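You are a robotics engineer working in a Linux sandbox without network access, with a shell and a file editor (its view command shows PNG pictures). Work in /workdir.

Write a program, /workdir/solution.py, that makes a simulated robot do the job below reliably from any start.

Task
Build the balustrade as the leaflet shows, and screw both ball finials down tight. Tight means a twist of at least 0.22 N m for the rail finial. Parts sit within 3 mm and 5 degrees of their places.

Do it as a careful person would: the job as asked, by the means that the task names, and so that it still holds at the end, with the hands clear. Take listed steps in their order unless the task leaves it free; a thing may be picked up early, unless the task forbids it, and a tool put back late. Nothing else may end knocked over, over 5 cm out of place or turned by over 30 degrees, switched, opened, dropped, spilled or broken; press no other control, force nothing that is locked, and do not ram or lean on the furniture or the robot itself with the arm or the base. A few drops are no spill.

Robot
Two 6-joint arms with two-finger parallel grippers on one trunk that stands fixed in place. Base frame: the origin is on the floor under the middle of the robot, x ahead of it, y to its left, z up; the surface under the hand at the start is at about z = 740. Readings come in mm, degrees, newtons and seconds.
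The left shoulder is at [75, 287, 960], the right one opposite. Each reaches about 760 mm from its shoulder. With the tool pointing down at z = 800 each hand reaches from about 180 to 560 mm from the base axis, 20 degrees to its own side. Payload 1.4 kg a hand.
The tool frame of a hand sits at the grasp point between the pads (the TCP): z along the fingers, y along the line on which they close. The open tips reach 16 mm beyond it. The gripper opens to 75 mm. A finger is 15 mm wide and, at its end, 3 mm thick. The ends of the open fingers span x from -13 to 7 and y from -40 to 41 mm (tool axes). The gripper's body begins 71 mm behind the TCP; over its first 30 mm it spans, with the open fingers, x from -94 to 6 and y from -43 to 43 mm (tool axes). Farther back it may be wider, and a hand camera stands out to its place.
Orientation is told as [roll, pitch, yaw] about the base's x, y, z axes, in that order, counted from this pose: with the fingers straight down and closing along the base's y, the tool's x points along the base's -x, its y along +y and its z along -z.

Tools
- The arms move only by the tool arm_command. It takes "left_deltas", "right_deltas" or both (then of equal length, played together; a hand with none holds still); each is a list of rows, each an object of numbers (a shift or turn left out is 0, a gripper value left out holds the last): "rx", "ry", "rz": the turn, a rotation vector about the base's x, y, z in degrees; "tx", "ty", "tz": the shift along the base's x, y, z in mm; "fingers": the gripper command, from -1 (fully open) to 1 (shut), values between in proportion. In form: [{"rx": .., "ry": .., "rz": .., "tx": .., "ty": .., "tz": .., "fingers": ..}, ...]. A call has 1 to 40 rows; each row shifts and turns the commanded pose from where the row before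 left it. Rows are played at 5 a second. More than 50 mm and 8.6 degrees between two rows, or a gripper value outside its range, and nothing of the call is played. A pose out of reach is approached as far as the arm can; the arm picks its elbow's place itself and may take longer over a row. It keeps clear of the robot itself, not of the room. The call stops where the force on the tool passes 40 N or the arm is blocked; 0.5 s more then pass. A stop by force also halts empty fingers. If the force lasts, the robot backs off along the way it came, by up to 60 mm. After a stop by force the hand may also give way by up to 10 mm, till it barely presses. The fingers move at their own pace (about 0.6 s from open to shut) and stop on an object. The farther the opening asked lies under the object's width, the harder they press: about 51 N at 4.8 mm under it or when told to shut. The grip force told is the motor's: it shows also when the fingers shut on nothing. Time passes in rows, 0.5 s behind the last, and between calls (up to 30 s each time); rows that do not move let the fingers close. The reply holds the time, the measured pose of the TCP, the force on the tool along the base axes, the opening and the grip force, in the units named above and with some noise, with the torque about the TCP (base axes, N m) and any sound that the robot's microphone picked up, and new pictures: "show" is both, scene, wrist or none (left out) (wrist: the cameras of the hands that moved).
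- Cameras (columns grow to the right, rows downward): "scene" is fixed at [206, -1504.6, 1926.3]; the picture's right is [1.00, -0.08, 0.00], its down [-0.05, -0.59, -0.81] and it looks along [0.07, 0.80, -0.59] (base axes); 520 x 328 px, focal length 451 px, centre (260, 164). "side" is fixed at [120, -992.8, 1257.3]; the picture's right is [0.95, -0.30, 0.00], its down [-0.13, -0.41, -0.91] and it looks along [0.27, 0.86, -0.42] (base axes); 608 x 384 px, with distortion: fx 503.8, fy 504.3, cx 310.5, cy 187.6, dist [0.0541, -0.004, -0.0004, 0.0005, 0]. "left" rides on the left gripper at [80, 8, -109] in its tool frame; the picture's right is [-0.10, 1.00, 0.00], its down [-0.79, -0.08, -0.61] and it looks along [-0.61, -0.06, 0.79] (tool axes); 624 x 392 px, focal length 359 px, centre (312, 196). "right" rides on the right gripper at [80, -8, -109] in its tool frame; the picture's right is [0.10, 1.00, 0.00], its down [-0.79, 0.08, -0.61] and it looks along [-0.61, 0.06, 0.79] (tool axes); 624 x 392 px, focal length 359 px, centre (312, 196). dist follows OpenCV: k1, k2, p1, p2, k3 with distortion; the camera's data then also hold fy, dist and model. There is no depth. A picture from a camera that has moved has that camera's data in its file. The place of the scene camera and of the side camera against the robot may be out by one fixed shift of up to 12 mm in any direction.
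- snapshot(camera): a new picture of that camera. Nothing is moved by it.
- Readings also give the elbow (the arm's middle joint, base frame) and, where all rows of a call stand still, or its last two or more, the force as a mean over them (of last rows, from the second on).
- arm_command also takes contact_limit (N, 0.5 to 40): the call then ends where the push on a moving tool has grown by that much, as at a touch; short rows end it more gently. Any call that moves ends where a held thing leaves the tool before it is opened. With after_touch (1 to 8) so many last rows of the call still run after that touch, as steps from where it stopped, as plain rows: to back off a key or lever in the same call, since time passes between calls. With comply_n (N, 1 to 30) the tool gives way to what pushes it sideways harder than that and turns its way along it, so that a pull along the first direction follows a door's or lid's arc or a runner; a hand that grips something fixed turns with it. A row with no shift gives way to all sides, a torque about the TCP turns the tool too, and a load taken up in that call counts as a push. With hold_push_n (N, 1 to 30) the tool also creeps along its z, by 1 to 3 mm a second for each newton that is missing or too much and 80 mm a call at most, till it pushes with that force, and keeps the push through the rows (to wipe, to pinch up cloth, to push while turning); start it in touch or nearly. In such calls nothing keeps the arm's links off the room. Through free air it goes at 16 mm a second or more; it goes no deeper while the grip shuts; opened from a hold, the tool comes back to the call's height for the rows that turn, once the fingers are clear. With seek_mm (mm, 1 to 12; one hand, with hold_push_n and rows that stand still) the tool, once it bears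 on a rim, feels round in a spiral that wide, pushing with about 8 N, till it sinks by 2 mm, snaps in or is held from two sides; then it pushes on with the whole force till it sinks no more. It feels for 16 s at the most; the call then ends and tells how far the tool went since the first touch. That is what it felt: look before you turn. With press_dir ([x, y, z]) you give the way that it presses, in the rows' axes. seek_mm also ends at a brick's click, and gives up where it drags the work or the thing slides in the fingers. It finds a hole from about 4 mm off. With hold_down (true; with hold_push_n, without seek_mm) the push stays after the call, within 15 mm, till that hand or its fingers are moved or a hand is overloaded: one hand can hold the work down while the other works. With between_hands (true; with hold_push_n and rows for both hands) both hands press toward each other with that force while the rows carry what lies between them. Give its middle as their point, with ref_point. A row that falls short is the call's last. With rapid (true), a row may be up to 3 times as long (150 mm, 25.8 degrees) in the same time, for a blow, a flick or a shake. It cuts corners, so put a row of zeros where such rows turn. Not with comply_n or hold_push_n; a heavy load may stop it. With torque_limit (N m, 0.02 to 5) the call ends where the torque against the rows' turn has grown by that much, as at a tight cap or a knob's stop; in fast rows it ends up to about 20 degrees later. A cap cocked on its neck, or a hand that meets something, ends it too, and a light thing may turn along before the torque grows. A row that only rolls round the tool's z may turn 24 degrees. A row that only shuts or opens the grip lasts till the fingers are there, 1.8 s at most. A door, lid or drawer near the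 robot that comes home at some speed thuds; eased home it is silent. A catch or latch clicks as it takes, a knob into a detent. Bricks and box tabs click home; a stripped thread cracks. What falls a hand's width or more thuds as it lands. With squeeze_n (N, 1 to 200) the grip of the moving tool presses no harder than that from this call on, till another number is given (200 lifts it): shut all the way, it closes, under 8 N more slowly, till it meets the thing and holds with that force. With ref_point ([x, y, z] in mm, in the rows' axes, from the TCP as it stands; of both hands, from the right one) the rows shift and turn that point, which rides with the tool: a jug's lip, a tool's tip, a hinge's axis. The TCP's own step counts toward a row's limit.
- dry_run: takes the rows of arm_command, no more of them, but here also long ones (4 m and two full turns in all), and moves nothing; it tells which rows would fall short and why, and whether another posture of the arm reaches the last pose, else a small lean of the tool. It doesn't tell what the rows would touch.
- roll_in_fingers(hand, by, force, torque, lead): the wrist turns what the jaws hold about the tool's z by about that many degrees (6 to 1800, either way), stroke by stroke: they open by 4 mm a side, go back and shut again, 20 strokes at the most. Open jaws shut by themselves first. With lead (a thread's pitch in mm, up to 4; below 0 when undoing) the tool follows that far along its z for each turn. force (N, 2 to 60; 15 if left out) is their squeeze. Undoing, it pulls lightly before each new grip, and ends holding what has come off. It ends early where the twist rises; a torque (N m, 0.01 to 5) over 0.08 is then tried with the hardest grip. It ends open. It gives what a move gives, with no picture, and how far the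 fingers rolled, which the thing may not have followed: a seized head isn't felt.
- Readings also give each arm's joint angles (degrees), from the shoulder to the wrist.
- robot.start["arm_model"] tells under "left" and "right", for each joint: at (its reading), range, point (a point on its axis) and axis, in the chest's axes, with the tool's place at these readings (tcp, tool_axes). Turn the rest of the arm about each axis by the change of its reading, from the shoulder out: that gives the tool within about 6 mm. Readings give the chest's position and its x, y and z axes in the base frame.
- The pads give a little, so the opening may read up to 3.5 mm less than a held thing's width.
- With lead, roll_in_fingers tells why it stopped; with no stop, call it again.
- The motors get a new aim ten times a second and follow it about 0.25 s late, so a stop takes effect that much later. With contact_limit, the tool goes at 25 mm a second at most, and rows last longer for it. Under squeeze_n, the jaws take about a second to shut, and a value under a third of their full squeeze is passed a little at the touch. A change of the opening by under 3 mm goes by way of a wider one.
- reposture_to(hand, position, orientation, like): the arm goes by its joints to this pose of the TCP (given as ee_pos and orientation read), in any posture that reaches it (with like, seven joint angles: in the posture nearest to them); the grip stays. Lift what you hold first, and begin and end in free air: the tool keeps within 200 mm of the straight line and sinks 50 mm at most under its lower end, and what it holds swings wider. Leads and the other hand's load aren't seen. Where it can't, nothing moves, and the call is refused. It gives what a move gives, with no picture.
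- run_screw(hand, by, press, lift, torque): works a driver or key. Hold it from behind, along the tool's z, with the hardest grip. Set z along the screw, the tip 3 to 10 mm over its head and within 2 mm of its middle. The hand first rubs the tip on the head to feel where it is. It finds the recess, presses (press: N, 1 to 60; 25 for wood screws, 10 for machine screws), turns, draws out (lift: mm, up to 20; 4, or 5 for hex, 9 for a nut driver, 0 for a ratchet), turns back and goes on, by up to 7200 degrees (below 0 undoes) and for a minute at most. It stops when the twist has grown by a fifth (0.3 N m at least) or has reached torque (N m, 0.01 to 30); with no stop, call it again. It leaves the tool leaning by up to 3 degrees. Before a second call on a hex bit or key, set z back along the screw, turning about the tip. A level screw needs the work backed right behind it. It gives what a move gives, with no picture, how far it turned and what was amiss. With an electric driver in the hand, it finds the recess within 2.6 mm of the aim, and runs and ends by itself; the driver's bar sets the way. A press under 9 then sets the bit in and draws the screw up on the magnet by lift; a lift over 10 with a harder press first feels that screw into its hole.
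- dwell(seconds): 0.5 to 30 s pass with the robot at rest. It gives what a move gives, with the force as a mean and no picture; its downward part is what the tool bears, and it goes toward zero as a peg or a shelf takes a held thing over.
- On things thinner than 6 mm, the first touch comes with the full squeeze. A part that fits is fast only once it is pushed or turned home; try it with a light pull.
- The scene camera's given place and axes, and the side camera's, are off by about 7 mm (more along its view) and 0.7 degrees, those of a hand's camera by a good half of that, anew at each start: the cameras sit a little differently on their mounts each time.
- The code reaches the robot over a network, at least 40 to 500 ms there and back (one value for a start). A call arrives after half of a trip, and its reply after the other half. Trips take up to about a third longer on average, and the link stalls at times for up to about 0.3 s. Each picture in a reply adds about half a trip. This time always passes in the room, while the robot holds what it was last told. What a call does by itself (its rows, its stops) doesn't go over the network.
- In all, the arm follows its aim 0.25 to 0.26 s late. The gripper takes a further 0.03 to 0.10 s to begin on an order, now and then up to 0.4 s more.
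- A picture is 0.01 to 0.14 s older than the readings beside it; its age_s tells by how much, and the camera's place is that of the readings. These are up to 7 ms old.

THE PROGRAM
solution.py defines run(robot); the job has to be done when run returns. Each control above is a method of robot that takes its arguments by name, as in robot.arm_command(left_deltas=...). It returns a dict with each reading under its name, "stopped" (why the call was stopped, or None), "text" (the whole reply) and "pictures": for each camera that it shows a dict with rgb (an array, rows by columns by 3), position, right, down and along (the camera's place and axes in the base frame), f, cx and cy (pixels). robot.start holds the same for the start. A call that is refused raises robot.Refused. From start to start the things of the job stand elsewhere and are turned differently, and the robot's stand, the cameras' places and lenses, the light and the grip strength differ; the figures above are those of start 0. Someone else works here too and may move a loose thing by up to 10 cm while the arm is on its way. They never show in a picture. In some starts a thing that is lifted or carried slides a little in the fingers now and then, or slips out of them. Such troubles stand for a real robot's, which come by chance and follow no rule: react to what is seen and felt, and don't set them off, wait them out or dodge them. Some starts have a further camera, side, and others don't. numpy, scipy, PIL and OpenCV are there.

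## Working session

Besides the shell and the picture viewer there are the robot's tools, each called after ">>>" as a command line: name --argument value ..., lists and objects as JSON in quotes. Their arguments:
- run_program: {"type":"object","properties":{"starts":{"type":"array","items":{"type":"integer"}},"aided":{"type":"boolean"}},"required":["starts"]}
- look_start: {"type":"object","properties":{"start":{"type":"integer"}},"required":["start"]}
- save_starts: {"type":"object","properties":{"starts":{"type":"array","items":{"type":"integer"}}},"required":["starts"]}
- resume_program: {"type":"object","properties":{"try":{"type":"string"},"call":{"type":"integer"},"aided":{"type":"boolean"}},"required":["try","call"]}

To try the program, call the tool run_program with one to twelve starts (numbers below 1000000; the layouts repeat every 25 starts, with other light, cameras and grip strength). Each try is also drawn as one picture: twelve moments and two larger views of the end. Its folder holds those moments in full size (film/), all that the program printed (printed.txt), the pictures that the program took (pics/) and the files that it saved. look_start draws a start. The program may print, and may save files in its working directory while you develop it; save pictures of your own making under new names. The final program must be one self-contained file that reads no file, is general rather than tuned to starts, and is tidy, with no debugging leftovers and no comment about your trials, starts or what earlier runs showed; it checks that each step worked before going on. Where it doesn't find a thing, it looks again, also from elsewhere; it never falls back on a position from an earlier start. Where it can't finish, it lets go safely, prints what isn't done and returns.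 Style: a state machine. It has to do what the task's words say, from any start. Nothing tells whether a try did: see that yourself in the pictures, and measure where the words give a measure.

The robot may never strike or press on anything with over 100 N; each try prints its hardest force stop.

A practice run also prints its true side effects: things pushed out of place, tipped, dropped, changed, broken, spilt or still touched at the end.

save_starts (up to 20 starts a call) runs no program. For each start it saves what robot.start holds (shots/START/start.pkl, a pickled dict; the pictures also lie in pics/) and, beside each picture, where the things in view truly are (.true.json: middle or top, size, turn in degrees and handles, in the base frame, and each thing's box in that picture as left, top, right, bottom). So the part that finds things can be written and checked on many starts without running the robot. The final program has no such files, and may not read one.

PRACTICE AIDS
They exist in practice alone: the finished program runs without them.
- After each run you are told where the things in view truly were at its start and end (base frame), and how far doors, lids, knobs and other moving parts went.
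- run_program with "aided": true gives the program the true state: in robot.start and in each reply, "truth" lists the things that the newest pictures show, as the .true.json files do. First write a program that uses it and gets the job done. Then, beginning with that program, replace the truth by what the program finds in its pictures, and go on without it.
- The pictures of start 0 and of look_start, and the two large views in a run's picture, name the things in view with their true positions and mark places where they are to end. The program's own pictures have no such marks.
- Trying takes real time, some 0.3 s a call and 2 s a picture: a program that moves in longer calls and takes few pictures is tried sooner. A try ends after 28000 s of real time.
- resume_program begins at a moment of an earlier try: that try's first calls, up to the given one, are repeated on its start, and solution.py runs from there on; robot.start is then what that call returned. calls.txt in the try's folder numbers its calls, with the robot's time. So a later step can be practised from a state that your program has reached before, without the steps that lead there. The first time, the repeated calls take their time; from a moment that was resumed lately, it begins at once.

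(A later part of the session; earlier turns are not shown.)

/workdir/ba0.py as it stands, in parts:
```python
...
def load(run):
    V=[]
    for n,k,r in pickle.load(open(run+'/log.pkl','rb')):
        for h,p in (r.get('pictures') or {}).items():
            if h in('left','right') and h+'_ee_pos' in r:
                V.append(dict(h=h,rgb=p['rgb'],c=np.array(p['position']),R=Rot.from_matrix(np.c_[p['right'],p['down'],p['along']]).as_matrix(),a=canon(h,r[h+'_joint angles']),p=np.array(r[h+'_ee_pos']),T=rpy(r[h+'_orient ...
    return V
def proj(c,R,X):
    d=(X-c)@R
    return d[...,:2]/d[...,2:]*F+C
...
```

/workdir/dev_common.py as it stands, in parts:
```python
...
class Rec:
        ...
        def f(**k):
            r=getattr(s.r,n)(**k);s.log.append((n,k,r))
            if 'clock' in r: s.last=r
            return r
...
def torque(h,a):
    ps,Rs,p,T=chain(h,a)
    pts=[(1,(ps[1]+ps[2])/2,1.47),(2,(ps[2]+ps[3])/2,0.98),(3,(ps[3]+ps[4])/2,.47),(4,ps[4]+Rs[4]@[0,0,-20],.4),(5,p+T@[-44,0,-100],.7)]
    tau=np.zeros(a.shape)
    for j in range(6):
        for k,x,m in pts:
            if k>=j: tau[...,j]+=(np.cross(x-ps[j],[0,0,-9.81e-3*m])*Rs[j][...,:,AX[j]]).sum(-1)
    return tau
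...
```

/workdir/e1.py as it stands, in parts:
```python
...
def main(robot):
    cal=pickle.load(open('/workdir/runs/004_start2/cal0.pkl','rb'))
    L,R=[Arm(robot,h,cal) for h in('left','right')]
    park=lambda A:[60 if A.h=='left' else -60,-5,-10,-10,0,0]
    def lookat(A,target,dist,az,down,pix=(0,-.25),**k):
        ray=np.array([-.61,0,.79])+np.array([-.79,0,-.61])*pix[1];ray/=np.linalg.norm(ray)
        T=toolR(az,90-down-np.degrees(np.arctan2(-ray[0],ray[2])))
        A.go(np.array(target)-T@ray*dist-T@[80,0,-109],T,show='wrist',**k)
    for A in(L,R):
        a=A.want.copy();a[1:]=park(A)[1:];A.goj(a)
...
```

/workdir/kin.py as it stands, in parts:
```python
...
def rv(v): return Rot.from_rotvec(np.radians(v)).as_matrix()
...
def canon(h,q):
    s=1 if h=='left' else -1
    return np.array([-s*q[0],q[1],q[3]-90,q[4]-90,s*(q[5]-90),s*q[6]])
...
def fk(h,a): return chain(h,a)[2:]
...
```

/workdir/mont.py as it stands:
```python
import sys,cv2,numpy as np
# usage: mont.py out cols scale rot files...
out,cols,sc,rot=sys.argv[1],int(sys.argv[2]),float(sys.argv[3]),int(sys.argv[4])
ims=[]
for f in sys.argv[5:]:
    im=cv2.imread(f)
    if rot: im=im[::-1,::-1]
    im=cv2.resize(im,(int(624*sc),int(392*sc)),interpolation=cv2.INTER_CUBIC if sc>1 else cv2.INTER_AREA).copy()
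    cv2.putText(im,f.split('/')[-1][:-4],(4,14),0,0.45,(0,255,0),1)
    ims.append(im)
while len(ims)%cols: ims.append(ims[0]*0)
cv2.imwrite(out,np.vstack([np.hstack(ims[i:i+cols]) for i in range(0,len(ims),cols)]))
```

>>> run_program --starts '[2]' --aided true

```text
start 2: the program ran to its end; ended at 469 s after 161 calls; force stops 0; side effects: none; picture: runs/005_start2/film.png
truly, at the start (base frame, mm): balustrade base middle [515.0, -37.0, 844.0], turned -91.0 degrees; post foot cover middle [586.0, 258.0, 749.0], turned -110.0 degrees; post foot cover middle [386.0, 70.0, 749.0], turned -48.0 degrees; plain baluster middle [498.0, 355.0, 837.0], turned -88.0 degrees; plain baluster middle [500.0, 295.0, 837.0], turned -88.0 degrees; plain baluster middle [501.0, 235.0, 837.0], turned -88.0 degrees; baluster sleeve middle [578.0, 327.0, 763.0], turned 3.0 degrees; baluster cup middle [410.0, 273.0, 770.0], turned -93.0 degrees; baluster sleeve middle [315.0, 194.0, 778.0], turned 123.0 degrees; baluster bead middle [378.0, -191.0, 756.0], turned 163.0 degrees; baluster bead middle [578.0, -364.0, 756.0], turned -78.0 degrees; slim urn middle [371.0, -274.0, 786.0], turned 13.0 degrees; top rail middle [303.0, -28.0, 771.0], turned -89.0 degrees; finial collar middle [369.0, -50.0, 746.0], turned -81.0 degrees; finial collar middle [381.0, -134.0, 746.0], turned -89.0 degrees; rail finial middle [301.0, -364.0, 778.0], turned 162.0 degrees
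truly, at the end (base frame, mm): balustrade base middle [515.0, -37.0, 844.0], turned -91.0 degrees; post foot cover middle [586.0, 258.0, 749.0], turned -110.0 degrees; post foot cover middle [389.0, 73.0, 749.0], turned -47.0 degrees; plain baluster middle [498.0, 355.0, 837.0], turned -88.0 degrees; plain baluster middle [506.0, 292.0, 837.0], turned -88.0 degrees; plain baluster middle [507.0, 230.0, 837.0], turned -74.0 degrees; baluster sleeve middle [578.0, 327.0, 763.0], turned 3.0 degrees; baluster cup middle [411.0, 272.0, 770.0], turned -93.0 degrees; baluster sleeve middle [313.0, 194.0, 778.0], turned 125.0 degrees; baluster bead middle [378.0, -191.0, 756.0], turned 163.0 degrees; baluster bead middle [578.0, -364.0, 756.0], turned -78.0 degrees; slim urn middle [372.0, -278.0, 786.0], turned 12.0 degrees; top rail middle [303.0, -28.0, 771.0], turned -89.0 degrees; finial collar middle [369.0, -50.0, 746.0], turned -81.0 degrees; finial collar middle [381.0, -134.0, 746.0], turned -89.0 degrees; rail finial middle [300.0, -367.0, 778.0], turned 161.0 degrees
'right hand out of reach, approached as far as the arm can: row 7 (row 7: joint 4 at its end (1 is at the shoulder); short by 9.0 mm and 1.0 degrees)']
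off [  12.91 -499.57  121.87  -18.92   -4.05  -44.8 ]
off [   8.26 -503.12  117.36  -19.79   -3.53  -44.97]
gap 0.0 43.1 [   9.9  -505.07  117.41  -20.2    -4.09  -45.16]
!! right [ 39.  26. -16. -21.  -8. -38.] None ['right hand out of reach, approached as far as the arm can: row 12 (row 12: joint 4 at its end (1 is at the shoulder); short by 10.0 mm and 1.0 degrees)']
lifted [  13.87 -504.37  112.49  -11.28   -4.92  -50.07] [-1.6, 1.7, -2.4]
!! right [ 45.  24. -24. -12.   2.   2.] None ['right hand out of reach, approached as far as the arm can: row 8 (row 8: joint 4 at its end (1 is at the shoulder); short by 7.0 mm and 5.0 degrees)']
!! right [ 31.  -0.  16. -50.  43.  49.] None ['right hand out of reach, approached as far as the arm can: row 3 (row 3: joint 4 at its end (1 is at the shoulder); short by 1.0 mm and 3.0 degrees)']
!! right [ 39.  27. -16. -21.  -8. -38.] None ['right hand out of reach, approached as far as the arm can: row 4 (row 4: joint 4 at its end (1 is at the shoulder); short by 2.0 mm and 4.0 degrees)']
down [ -14.38 -496.47  122.28  -16.86    1.66  -19.46]
!! right [ 39.  26. -16. -21.  -8. -38.] None ['right hand out of reach, approached as far as the arm can: row 12 (row 12: joint 4 at its end (1 is at the shoulder); short by 11.0 mm and 1.0 degrees)']
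[('finial collar', [369.0, -50.0, 746.0], 0)]
!! right [-60.  -6.  -9.  -9.   1.   1.] None ['right hand out of reach, approached as far as the arm can: row 1 (row 1: joint 4 at its end (1 is at the shoulder); short by 10.0 mm and 2.0 degrees)']
!! right [ 23.  26.   1. -50.   4.   9.] None ['right hand out of reach, approached as far as the arm can: row 5 (row 5: joint 4 at its end (1 is at the shoulder); short by 12.0 mm and 2.0 degrees)']
!! right [ -0.  47. -35. -70.  -8.  -6.] None ['right hand out of reach, approached as far as the arm can: row 7 (row 7: joint 4 at its end (1 is at the shoulder); short by 11.0 mm and 1.0 degrees)']
!! right [ -8.  49. -38. -67.  -0.   0.] None ['right hand out of reach, approached as far as the arm can: row 2 (row 2: joint 4 at its end (1 is at the shoulder); short by 19.0 mm and 0.0 degrees)']
!! right [-15.  54. -47. -63.   6.   4.] None ['right hand out of reach, approached as far as the arm can: row 1 (row 1: joint 4 at its end (1 is at the shoulder); short by 12.0 mm and 0.0 degrees)']
```

```bash
cd /workdir; head -42 runs/005_start2/printed.txt | cut -c1-220;  ls runs/005_start2/pics/*.png | xargs -n1 basename | tr '\n' ' '
```

```text
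off [-2.93 -1.77  0.58 -0.12  0.2   0.39]
off [-2.33  1.79 -1.11  1.26  2.83  0.3 ]
off [-3.14 -1.45  2.1   0.59  2.21 -0.67]
gap 21.7 57.8 [-0.89 -2.49  1.57  0.37  1.66 -0.55]
lifted [ 0.89  0.99 -1.73  1.12  1.99 -0.52] [-0.3, 0.1, -2.0]
!! right [ 48. -11.  37. -99.  14.   6.] None ['right hand out of reach, approached as far as the arm can: row 29 (row 29: the arm would meet the other arm; short by 10.0 mm and 2.0 degrees)']
!! right [-60.  -4. -11.  -9.  -1.  -1.] None ['right hand out of reach, approached as far as the arm can: row 31 (row 31: joint 4 at its end (1 is at the shoulder); short by 7.0 mm and 2.0 degrees)']
down [-2.09 -3.11  1.3   0.58  2.13  0.08]
[('baluster sleeve', [313.0, 194.0, 778.0], 0)]
off [ 20.41 -12.33  18.16  -3.    -2.91  -1.17]
off [-7.92 -0.16 -4.65  0.09  4.5   0.39]
off [-7.55 -4.47  5.04 -0.52  3.41 -0.75]
gap 35.4 58.1 [-8.16 -4.35  3.09 -0.78  3.66 -0.96]
lifted [ 1.31 -2.87 -4.83 -0.2   2.84  0.29] [0.0, 0.9, -2.5]
down [-8.64 -4.39  2.95 -0.49  3.84 -0.75]
[('baluster cup', [411.0, 272.0, 770.0], 0)]
off [ 2.31 -2.85  2.83  1.39  0.69  0.07]
off [ 1.52 -3.05  3.23  1.64  0.8   0.09]
gap 47.8 58.0 [ 2.5  -3.82  2.99  1.46  0.56  0.09]
lifted [ 1.72 -3.78 -6.89  2.17  1.71 -0.6 ] [-0.3, -0.1, -2.1]
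down [-0.11 -3.23  2.91  1.71  0.87  0.28]
[('post foot cover', [389.0, 73.0, 749.0], 0)]
off [ 76.62 -49.14  -6.78  -6.49   4.56  -1.26]
off [ 72.71 -47.08 -14.64  -4.08   5.87  -4.86]
off [ 80.48 -49.54  -3.87  -6.14   3.92  -1.18]
gap 0.0 43.9 [ 81.22 -49.14  -4.41  -6.19   3.73  -1.1 ]
lifted [ 84.07 -49.36 -10.85  -5.76   3.93  -2.49] [0.0, -0.1, -1.5]
down [ 79.   -53.27  -3.13  -7.07   4.24  -0.57]
[('rail finial', [301.0, -364.0, 778.0], 0)]
off [ 75.75 -52.33  -6.62  -6.4    4.81   0.74]
off [ 71.08 -52.09 -15.43  -4.4    6.73  -4.6 ]
off [ 80.1  -52.37  -2.49  -6.64   4.28   0.72]
gap 0.0 41.6 [ 81.09 -53.11  -3.2   -6.65   4.     0.6 ]
lifted [ 83.9  -53.06 -13.6   -6.1    4.82  -2.19] [1.1, 0.4, -1.8]
down [ 79.66 -51.92  -1.58  -6.55   4.17   0.51]
[('slim urn', [371.0, -274.0, 786.0], 0)]
off [ 74.3  -53.05  -7.15  -7.34   3.99   0.77]
off [ 78.64 -55.42   2.46  -7.16   3.02   0.62]
gap 0.0 44.5 [ 79.15 -47.89   2.97  -5.57   3.04   1.05]
lifted [ 84.87 -52.16 -14.93  -6.62   3.7   -2.34] [0.5, -1.8, -2.6]
down [ 79.93 -53.51   3.79  -7.09   3.12   0.82]
[('baluster bead', [378.0, -191.0, 756.0], 0)]
000_left.png 000_right.png 000_scene.png 000_side.png 005_left.png 008_left.png 011_left.png 013_left.png 017_left.png 019_left.png 026_left.png 028_left.png 031_left.png 032_left.png 034_left.png 037_right.png 040_right.png 047_left.png 054_left.png 055_left.png 058_left.png 059_left.png 061_left.png 064_right.png 067_right.png 074_left.png 080_left.png 082_left.png 083_left.png 085_left.png 087_right.png 090_right.png 096_left.png 102_right.png 104_right.png 106_right.png 107_right.png 109_right.png 112_left.png 114_left.png 120_right.png 126_right.png 127_right.png 129_right.png 131_right.png 133_right.png 135_left.png 138_left.png 144_right.png 149_right.png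 151_right.png 152_right.png 154_right.png 156_left.png 159_left.png 164_right.png 170_right.png 171_right.png 172_right.png 174_right.png 177_left.png 179_left.png 185_right.png 189_left.png 190_left.png 191_left.png 192_left.png 195_right.png 196_right.png 197_right.png 198_right.png 199_right.png 
```

```bash
cd /workdir; cat > t5.py <<'E'
from ba0 import *
L=pickle.load(open('runs/005_start2/log.pkl','rb'))
prev=None;i=0
for n,k,r in L:
    if k.get('h')=='left':
        c=k['cmd'];m=canon('left',r['left_joint angles'])
        if prev is not None and i<34: print(len(k['left_deltas']),'move',(c-prev).round(1),'lag',(m-c).round(1),r['left_ft_force'],r['clock'])
        prev=c;i+=1
E
python3 t5.py; P=runs/005_start2/pics; python3 mont.py v/a.png 3 1 1 $P/005_left.png $P/008_left.png $P/011_left.png $P/013_left.png $P/017_left.png $P/019_left.png $P/037_right.png $P/040_right.png $P/064_right.png
```

```text
28 move [-65.6 -29.8  40.2 -40.9 -33.2 -25.4] lag [ 0.1  0.5 -1.2  1.4  1.2  0.8] [2.8, 0.2, 2.2] 13.6
1 move [-0.  0.  0.  0.  0.  0.] lag [ 0.1  0.4 -1.   1.   1.2  0.7] [1.8, 0.9, 2.3] 15.6
1 move [0. 0. 0. 0. 0. 0.] lag [-0.   0.4 -1.   1.   1.2  0.7] [2.2, 0.6, 2.6] 19.5
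1 move [0. 0. 0. 0. 0. 0.] lag [-0.   0.4 -0.9  1.   1.2  0.6] [1.0, -0.4, 2.8] 23.5
1 move [0. 0. 0. 0. 0. 0.] lag [-0.1  0.4 -0.7  0.9  1.2  0.6] [1.8, 1.0, 0.7] 34.4
1 move [0. 0. 0. 0. 0. 0.] lag [-0.1  0.3 -0.7  0.9  1.1  0.6] [2.1, -0.5, 1.2] 37.8
34 move [ 92.1  31.4 -40.2  40.9  35.3  25.4] lag [-0.4 -1.   1.6 -1.2 -0.9 -0.9] [-1.9, -2.5, -3.7] 45.2
21 move [-82.7   4.4  30.6 -22.2   0.2  -0.3] lag [ 0.6 -0.9 -0.8  1.  -0.9 -0.6] [-0.2, 0.2, 1.4] 57.9
11 move [  0.3  20.1   8.4 -16.6  -2.6  -0.2] lag [ 0.  -1.1 -0.6  1.2  0.8 -0.2] [0.7, -0.4, 1.3] 60.7
9 move [ -1.3 -28.6  41.1 -49.3   4.1   0.7] lag [ 0.3  2.  -3.3  5.3 -0.7 -0.6] [3.7, -0.1, -0.1] 63.1
9 move [  2.   28.6 -43.   51.1  -4.1  -2.8] lag [-0.6  0.8 -1.2  0.6  0.7  0.5] [-2.9, 0.5, 0.0] 65.7
4 move [ -0.    6.1   5.3 -11.4   0.    0. ] lag [-0.6  0.3 -2.9  4.1  0.7  0.5] [0.0, -0.9, 2.1] 67.1
1 move [0. 0. 0. 0. 0. 0.] lag [-0.6  0.3 -2.9  3.5  0.7  0.6] [1.0, 0.0, 4.9] 68.3
5 move [-0.  -8.3 -5.8 12.5  0.   0. ] lag [-0.4  2.9 -0.8  1.1  0.4  0.5] [-0.3, -0.6, -2.1] 69.9
11 move [ -0.3 -19.5  -7.9  15.5   2.6   0.2] lag [-0.2  3.  -0.9  1.2 -0.6  0.3] [-0.3, 0.1, -2.0] 72.6
7 move [-22.2  26.6 -42.1  19.   -2.8  -3.5] lag [-0.2  1.9 -3.5  2.7  0.7  0.8] [-3.9, 3.9, -3.8] 74.7
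16 move [ 13.9 -25.3  40.6 -38.2 -41.2 -46.1] lag [-1.4  2.6 -3.6  4.   3.5  0.8] [3.4, -1.7, 0.6] 84.9
20 move [ 8.3 -1.3  3.4 19.2 44.  51.7] lag [-0.5  3.2 -3.1  1.2 -1.1 -1. ] [2.7, -1.0, 1.0] 96.3
11 move [  0.3  21.1   7.9 -17.3  -2.6  -0.2] lag [-0.7  0.5 -3.   3.6  0.7 -0.3] [0.4, -0.7, 2.1] 99.0
5 move [ -0.    6.7   3.9 -10.7   0.    0. ] lag [-0.7  0.6 -3.2  4.   0.7 -0.3] [-0.8, -0.5, 4.2] 100.6
1 move [0. 0. 0. 0. 0. 0.] lag [-0.6  0.9 -3.1  3.4  0.5 -0.3] [0.7, -0.8, 1.8] 101.8
5 move [-0.  -8.3 -5.8 12.5  0.   0. ] lag [-0.6  3.1 -1.3  1.3  0.5 -0.3] [-0.1, -0.3, -2.6] 103.4
11 move [ -0.3 -19.5  -7.9  15.5   2.6   0.2] lag [-0.4  3.1 -1.   1.1 -0.5 -0.3] [-0.3, 0.8, -2.1] 106.1
21 move [ 82.   -4.4 -28.7  20.4  -0.2   0.3] lag [-0.8  2.7 -1.   1.6  0.6  0.1] [0.6, -0.3, -2.7] 110.9
16 move [-64.5  22.3  12.  -19.9   0.6   1.5] lag [-0.1  1.  -4.2  4.2 -0.7 -0.3] [0.9, 0.1, 1.8] 114.7
11 move [  1.1  18.    3.2 -11.2  -3.   -2.4] lag [-0.7 -0.8 -3.9  2.8 -1.5  0.3] [-2.8, -0.5, 1.9] 117.5
9 move [ -2.4 -25.   49.  -58.9   5.3   2.8] lag [ 0.2  2.  -3.5  6.9 -0.9 -0.3] [3.5, 1.0, -0.9] 119.9
9 move [  2.4  25.  -49.   60.7  -5.3  -2.8] lag [-0.8 -0.1 -1.1  1.6  0.3  0.7] [-4.7, -0.5, 0.1] 122.3
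5 move [ -0.    5.7   5.6 -11.3   0.    0. ] lag [-0.7  0.2 -3.3  5.8  0.3  0.5] [-2.0, -1.1, 2.8] 123.9
1 move [0. 0. 0. 0. 0. 0.] lag [-0.6  0.5 -3.3  5.7  0.1  0.3] [-1.0, -0.6, 4.7] 125.1
5 move [-0.  -7.8 -6.1 12.3  0.   0. ] lag [-0.6  3.7 -1.8  2.3  0.2  0.3] [0.8, -1.1, -1.9] 126.7
11 move [ -1.1 -17.6  -4.7  10.3   3.    2.4] lag [ 0.1  3.8 -2.   2.  -1.1 -0.3] [0.0, 0.9, -2.5] 129.4
12 move [-39.7  10.4 -23.5  16.7  -3.2  -7.3] lag [ 0.2  1.7 -3.1  2.5  0.4  0.6] [-3.4, 4.1, -2.4] 132.4
```

View /workdir/v/a.png

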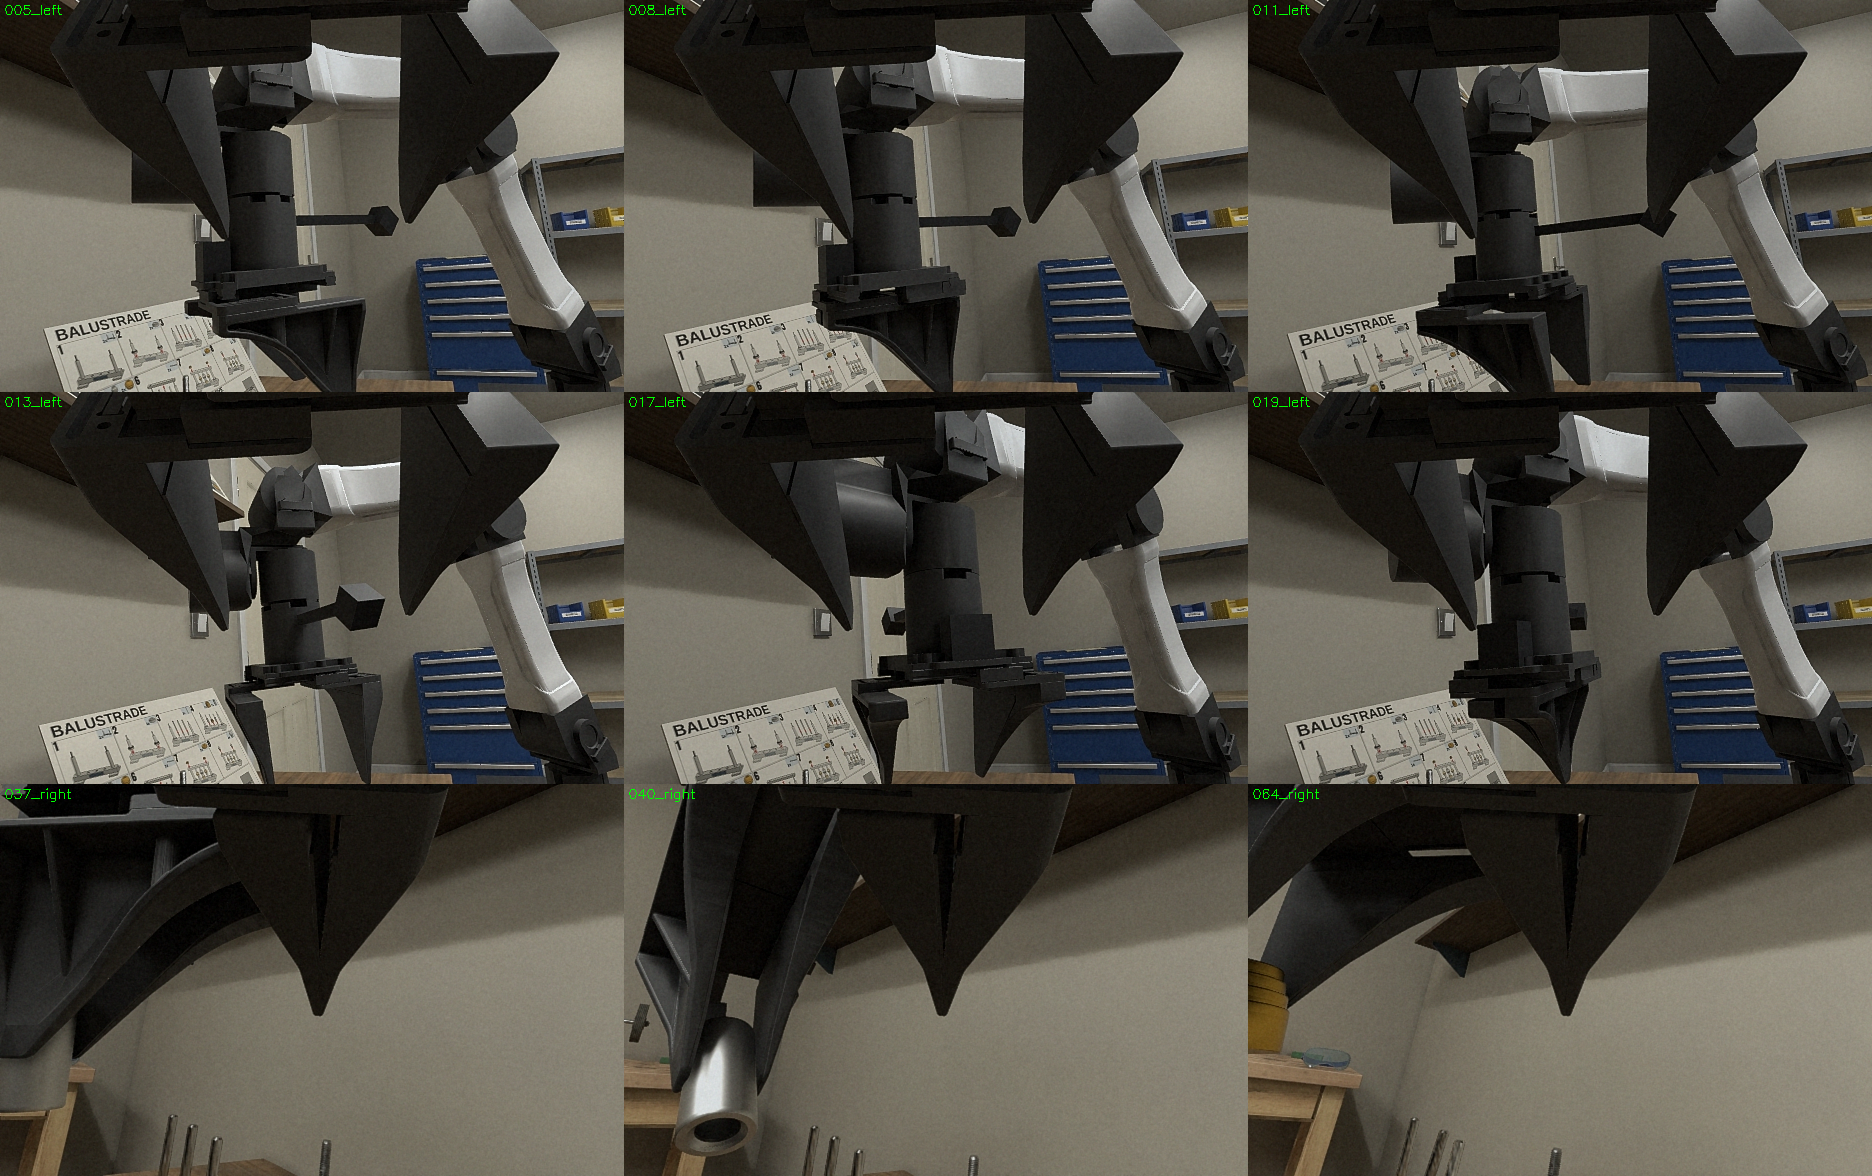

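```bash
cd /workdir; P=runs/005_start2/pics; python3 mont.py v/a.png 3 1 1 $P/028_left.png $P/032_left.png $P/055_left.png $P/059_left.png $P/082_left.png $P/083_left.png $P/189_left.png $P/190_left.png $P/191_left.png $P/192_left.png $P/067_right.png $P/090_right.png
```

```text
(no output)
```

View /workdir/v/a.png

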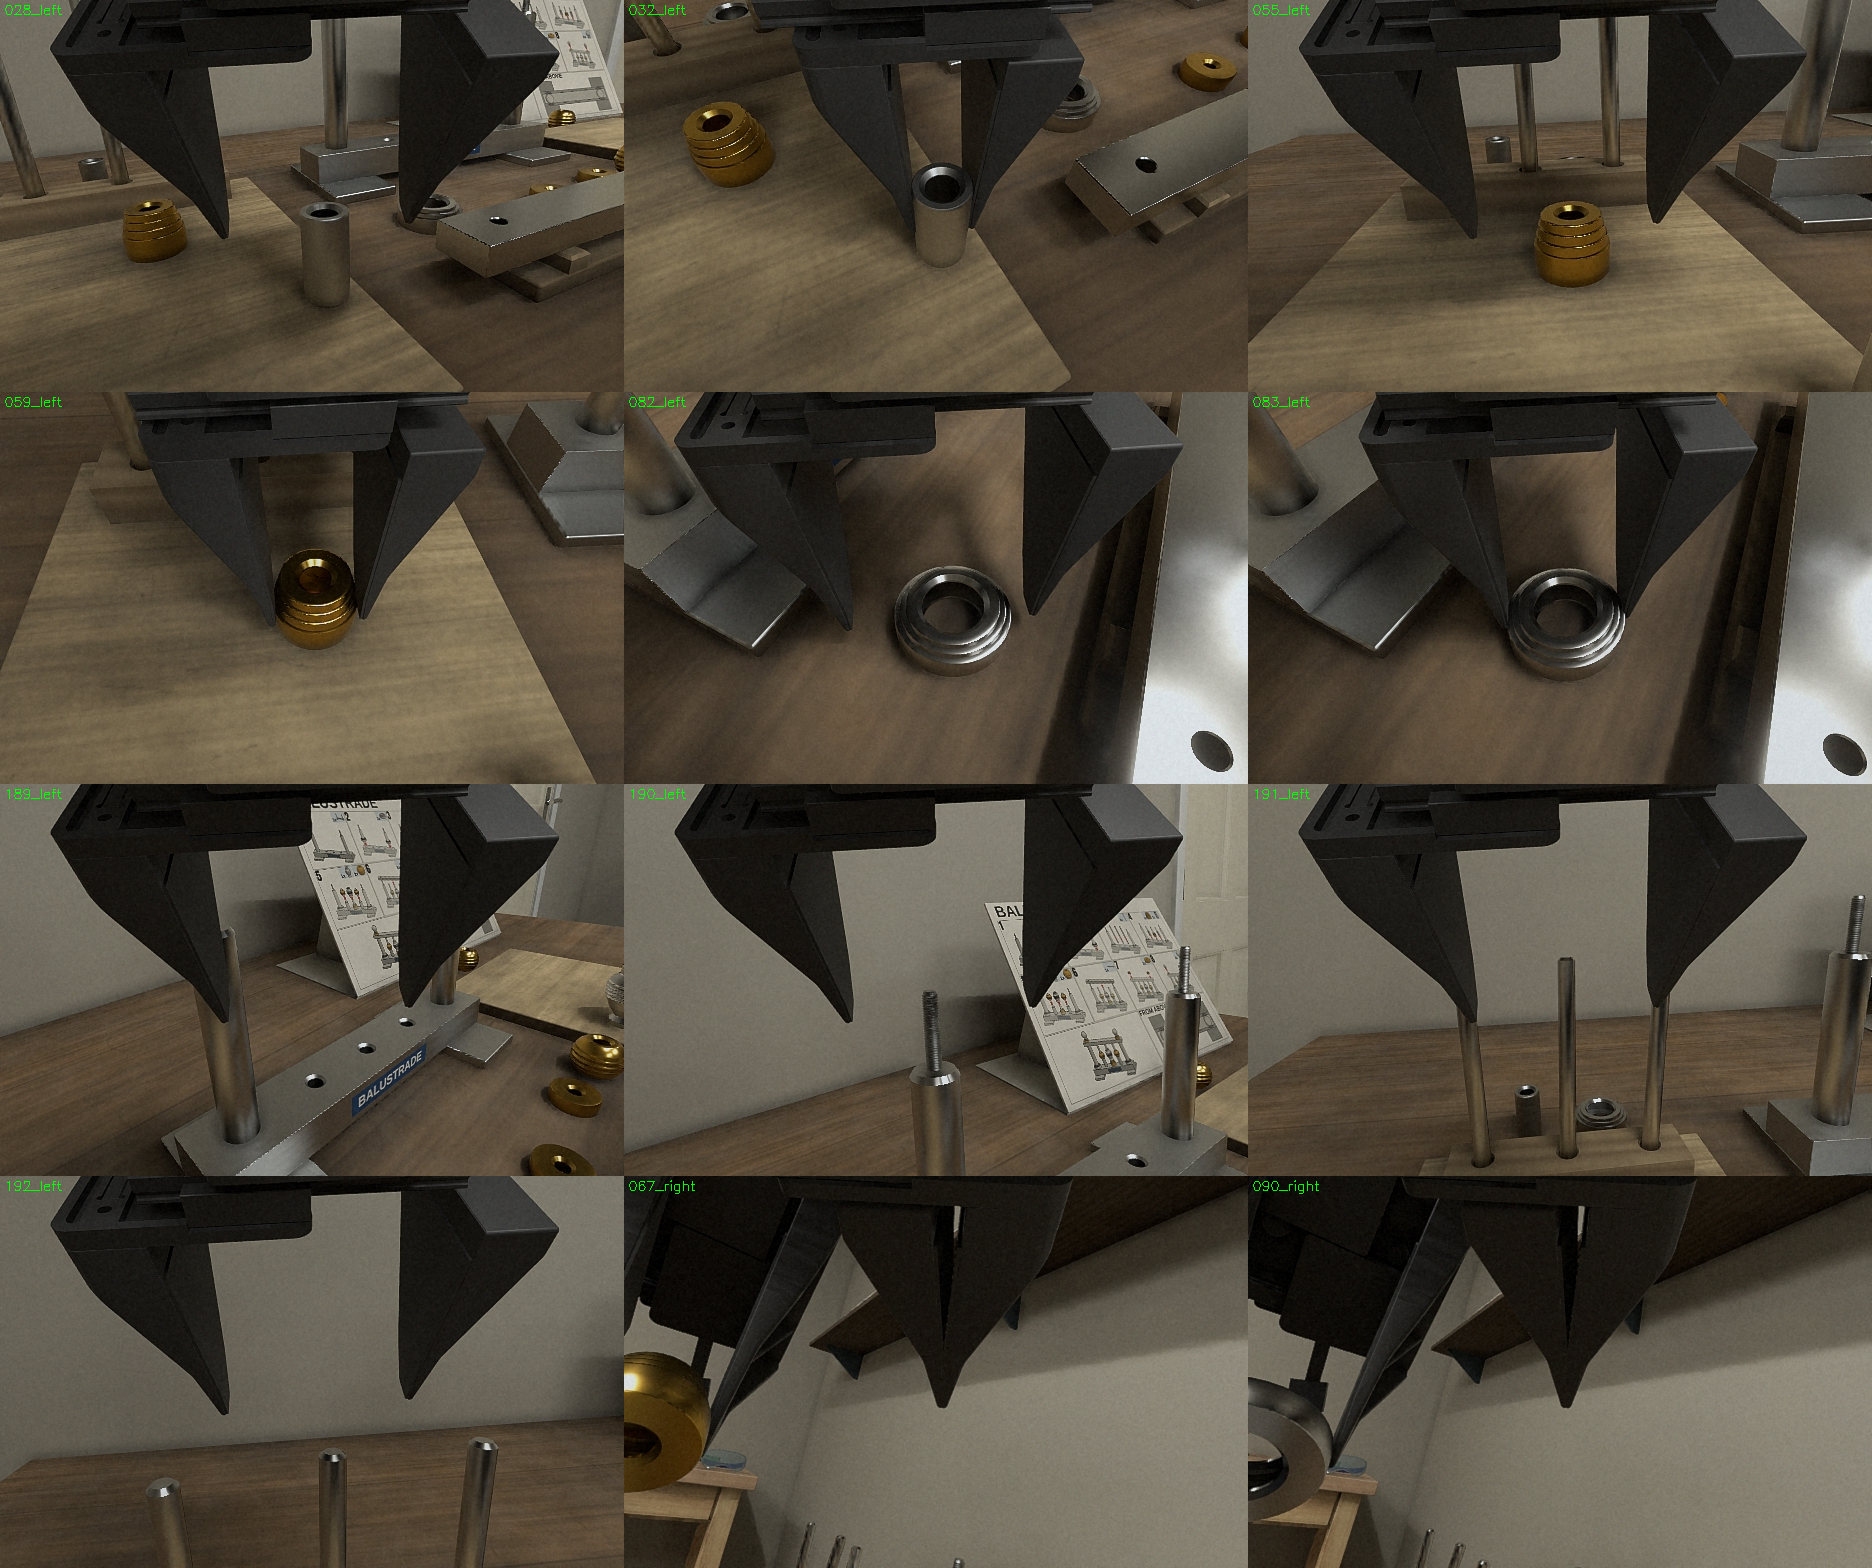

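```bash
cd /workdir; cat > tools.py <<'E'
from ba0 import *
exec(open('dev_common.py').read())
def calibrated(run,calrun='runs/004_start2'):
    cal,CAM=pickle.load(open(calrun+'/cal0.pkl','rb'));V=load(run)
    import glob
    names=sorted(f.split('/')[-1][:-4] for f in glob.glob(run+'/pics/*.png') if 'left' in f or 'right' in f)
    for v in V:
        h=v['h'];x=cal[h];d=np.clip((v['cmd']-v['a'])/.5,-1,1) if v['cmd'] is not None else np.zeros(6)
        p,T=fk(h,v['a']+x[:6]+x[12:18]*torque(h,v['a'])+x[18:24]*d)
        v['c']=p+T@(CAM[h][0]+x[6:9]);v['R']=T@CAM[h][1]@rv(x[9:12]);v['p']=p;v['T']=T
    names=names[:2][::-1]+names[2:]
    return dict(zip(names,V))
def rect(v,o,ex,ey,x0,x1,y0,y1,s,grid=10):
    xs=np.arange(x0,x1,1/s);ys=np.arange(y1,y0,-1/s)
    X=np.array(o)+xs[None,:,None]*np.array(ex)+ys[:,None,None]*np.array(ey);u=proj(v['c'],v['R'],X).astype('f')
    im=cv2.remap(v['rgb'][:,:,::-1],u[...,0],u[...,1],cv2.INTER_CUBIC);im=np.clip(255*(im/255.)**.7*1.15,0,255).astype('B').copy()
    for x in range(int(np.ceil(x0/grid))*grid,int(x1),grid):
        for y in range(int(np.ceil(y0/grid))*grid,int(y1),grid): cv2.circle(im,(int((x-x0)*s),int((y1-y)*s)),1,(0,0,255),-1)
        if x%(2*grid)==0: cv2.putText(im,str(x),(int((x-x0)*s)-8,10),0,.35,(0,255,0))
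    for y in range(int(np.ceil(y0/grid))*grid,int(y1),grid): cv2.putText(im,str(y),(0,int((y1-y)*s)+3),0,.35,(0,255,0))
    return im
E
cat > t6.py <<'E'
from tools import *
V=calibrated('runs/004_start2');W=calibrated('runs/005_start2')
a=np.radians(-91);ex=np.array([np.cos(a),np.sin(a),0]);ey=np.array([-ex[1],ex[0],0]);ez=np.array([0,0,1.]);o=np.array([515,-37,740.])
def score(v,P):
    u=proj(v['c'],v['R'],np.array(P));ok=(u[:,0]>0)&(u[:,0]<624)&(u[:,1]>0)&(u[:,1]<392)&~((u[:,1]>140)&(abs(u[:,0]-312)<(u[:,1]-140)*(.5 if v['gap']<30 else 1)+(0 if v['gap']<30 else 100)));return ok.mean()
P=[o+ex*i+ey*j+ez*20 for i in(-150,-75,0,75,150) for j in(-50,50)]
S=sorted(V,key=lambda k:-score(V[k],P))[:12];print([(k,V[k]['c'].round()) for k in S])
ims=[rect(V[k],o+ez*z,ex,ey,-180,180,-80,80,2.6) for k in S[:3] for z in(6,34)]
cv2.imwrite('v/a.png',np.vstack([np.hstack(ims[i:i+2]) for i in(0,2,4)]))
E
python3 t6.py
```

```text
[('163_right', array([ 397., -389., 1123.])), ('007_left', array([ 213.,   42., 1203.])), ('021_left', array([ 274.,  208., 1164.])), ('044_left', array([ 148.,  202., 1130.])), ('187_right', array([ 136., -164., 1172.])), ('013_left', array([ 102.,   31., 1152.])), ('055_left', array([ 263.,  497., 1087.])), ('173_right', array([ 385., -347., 1177.])), ('018_left', array([ 209.,  230., 1085.])), ('028_left', array([ 254.,  279., 1136.])), ('192_right', array([ 131., -210., 1072.])), ('015_left', array([ 224.,  285., 1111.]))]
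```

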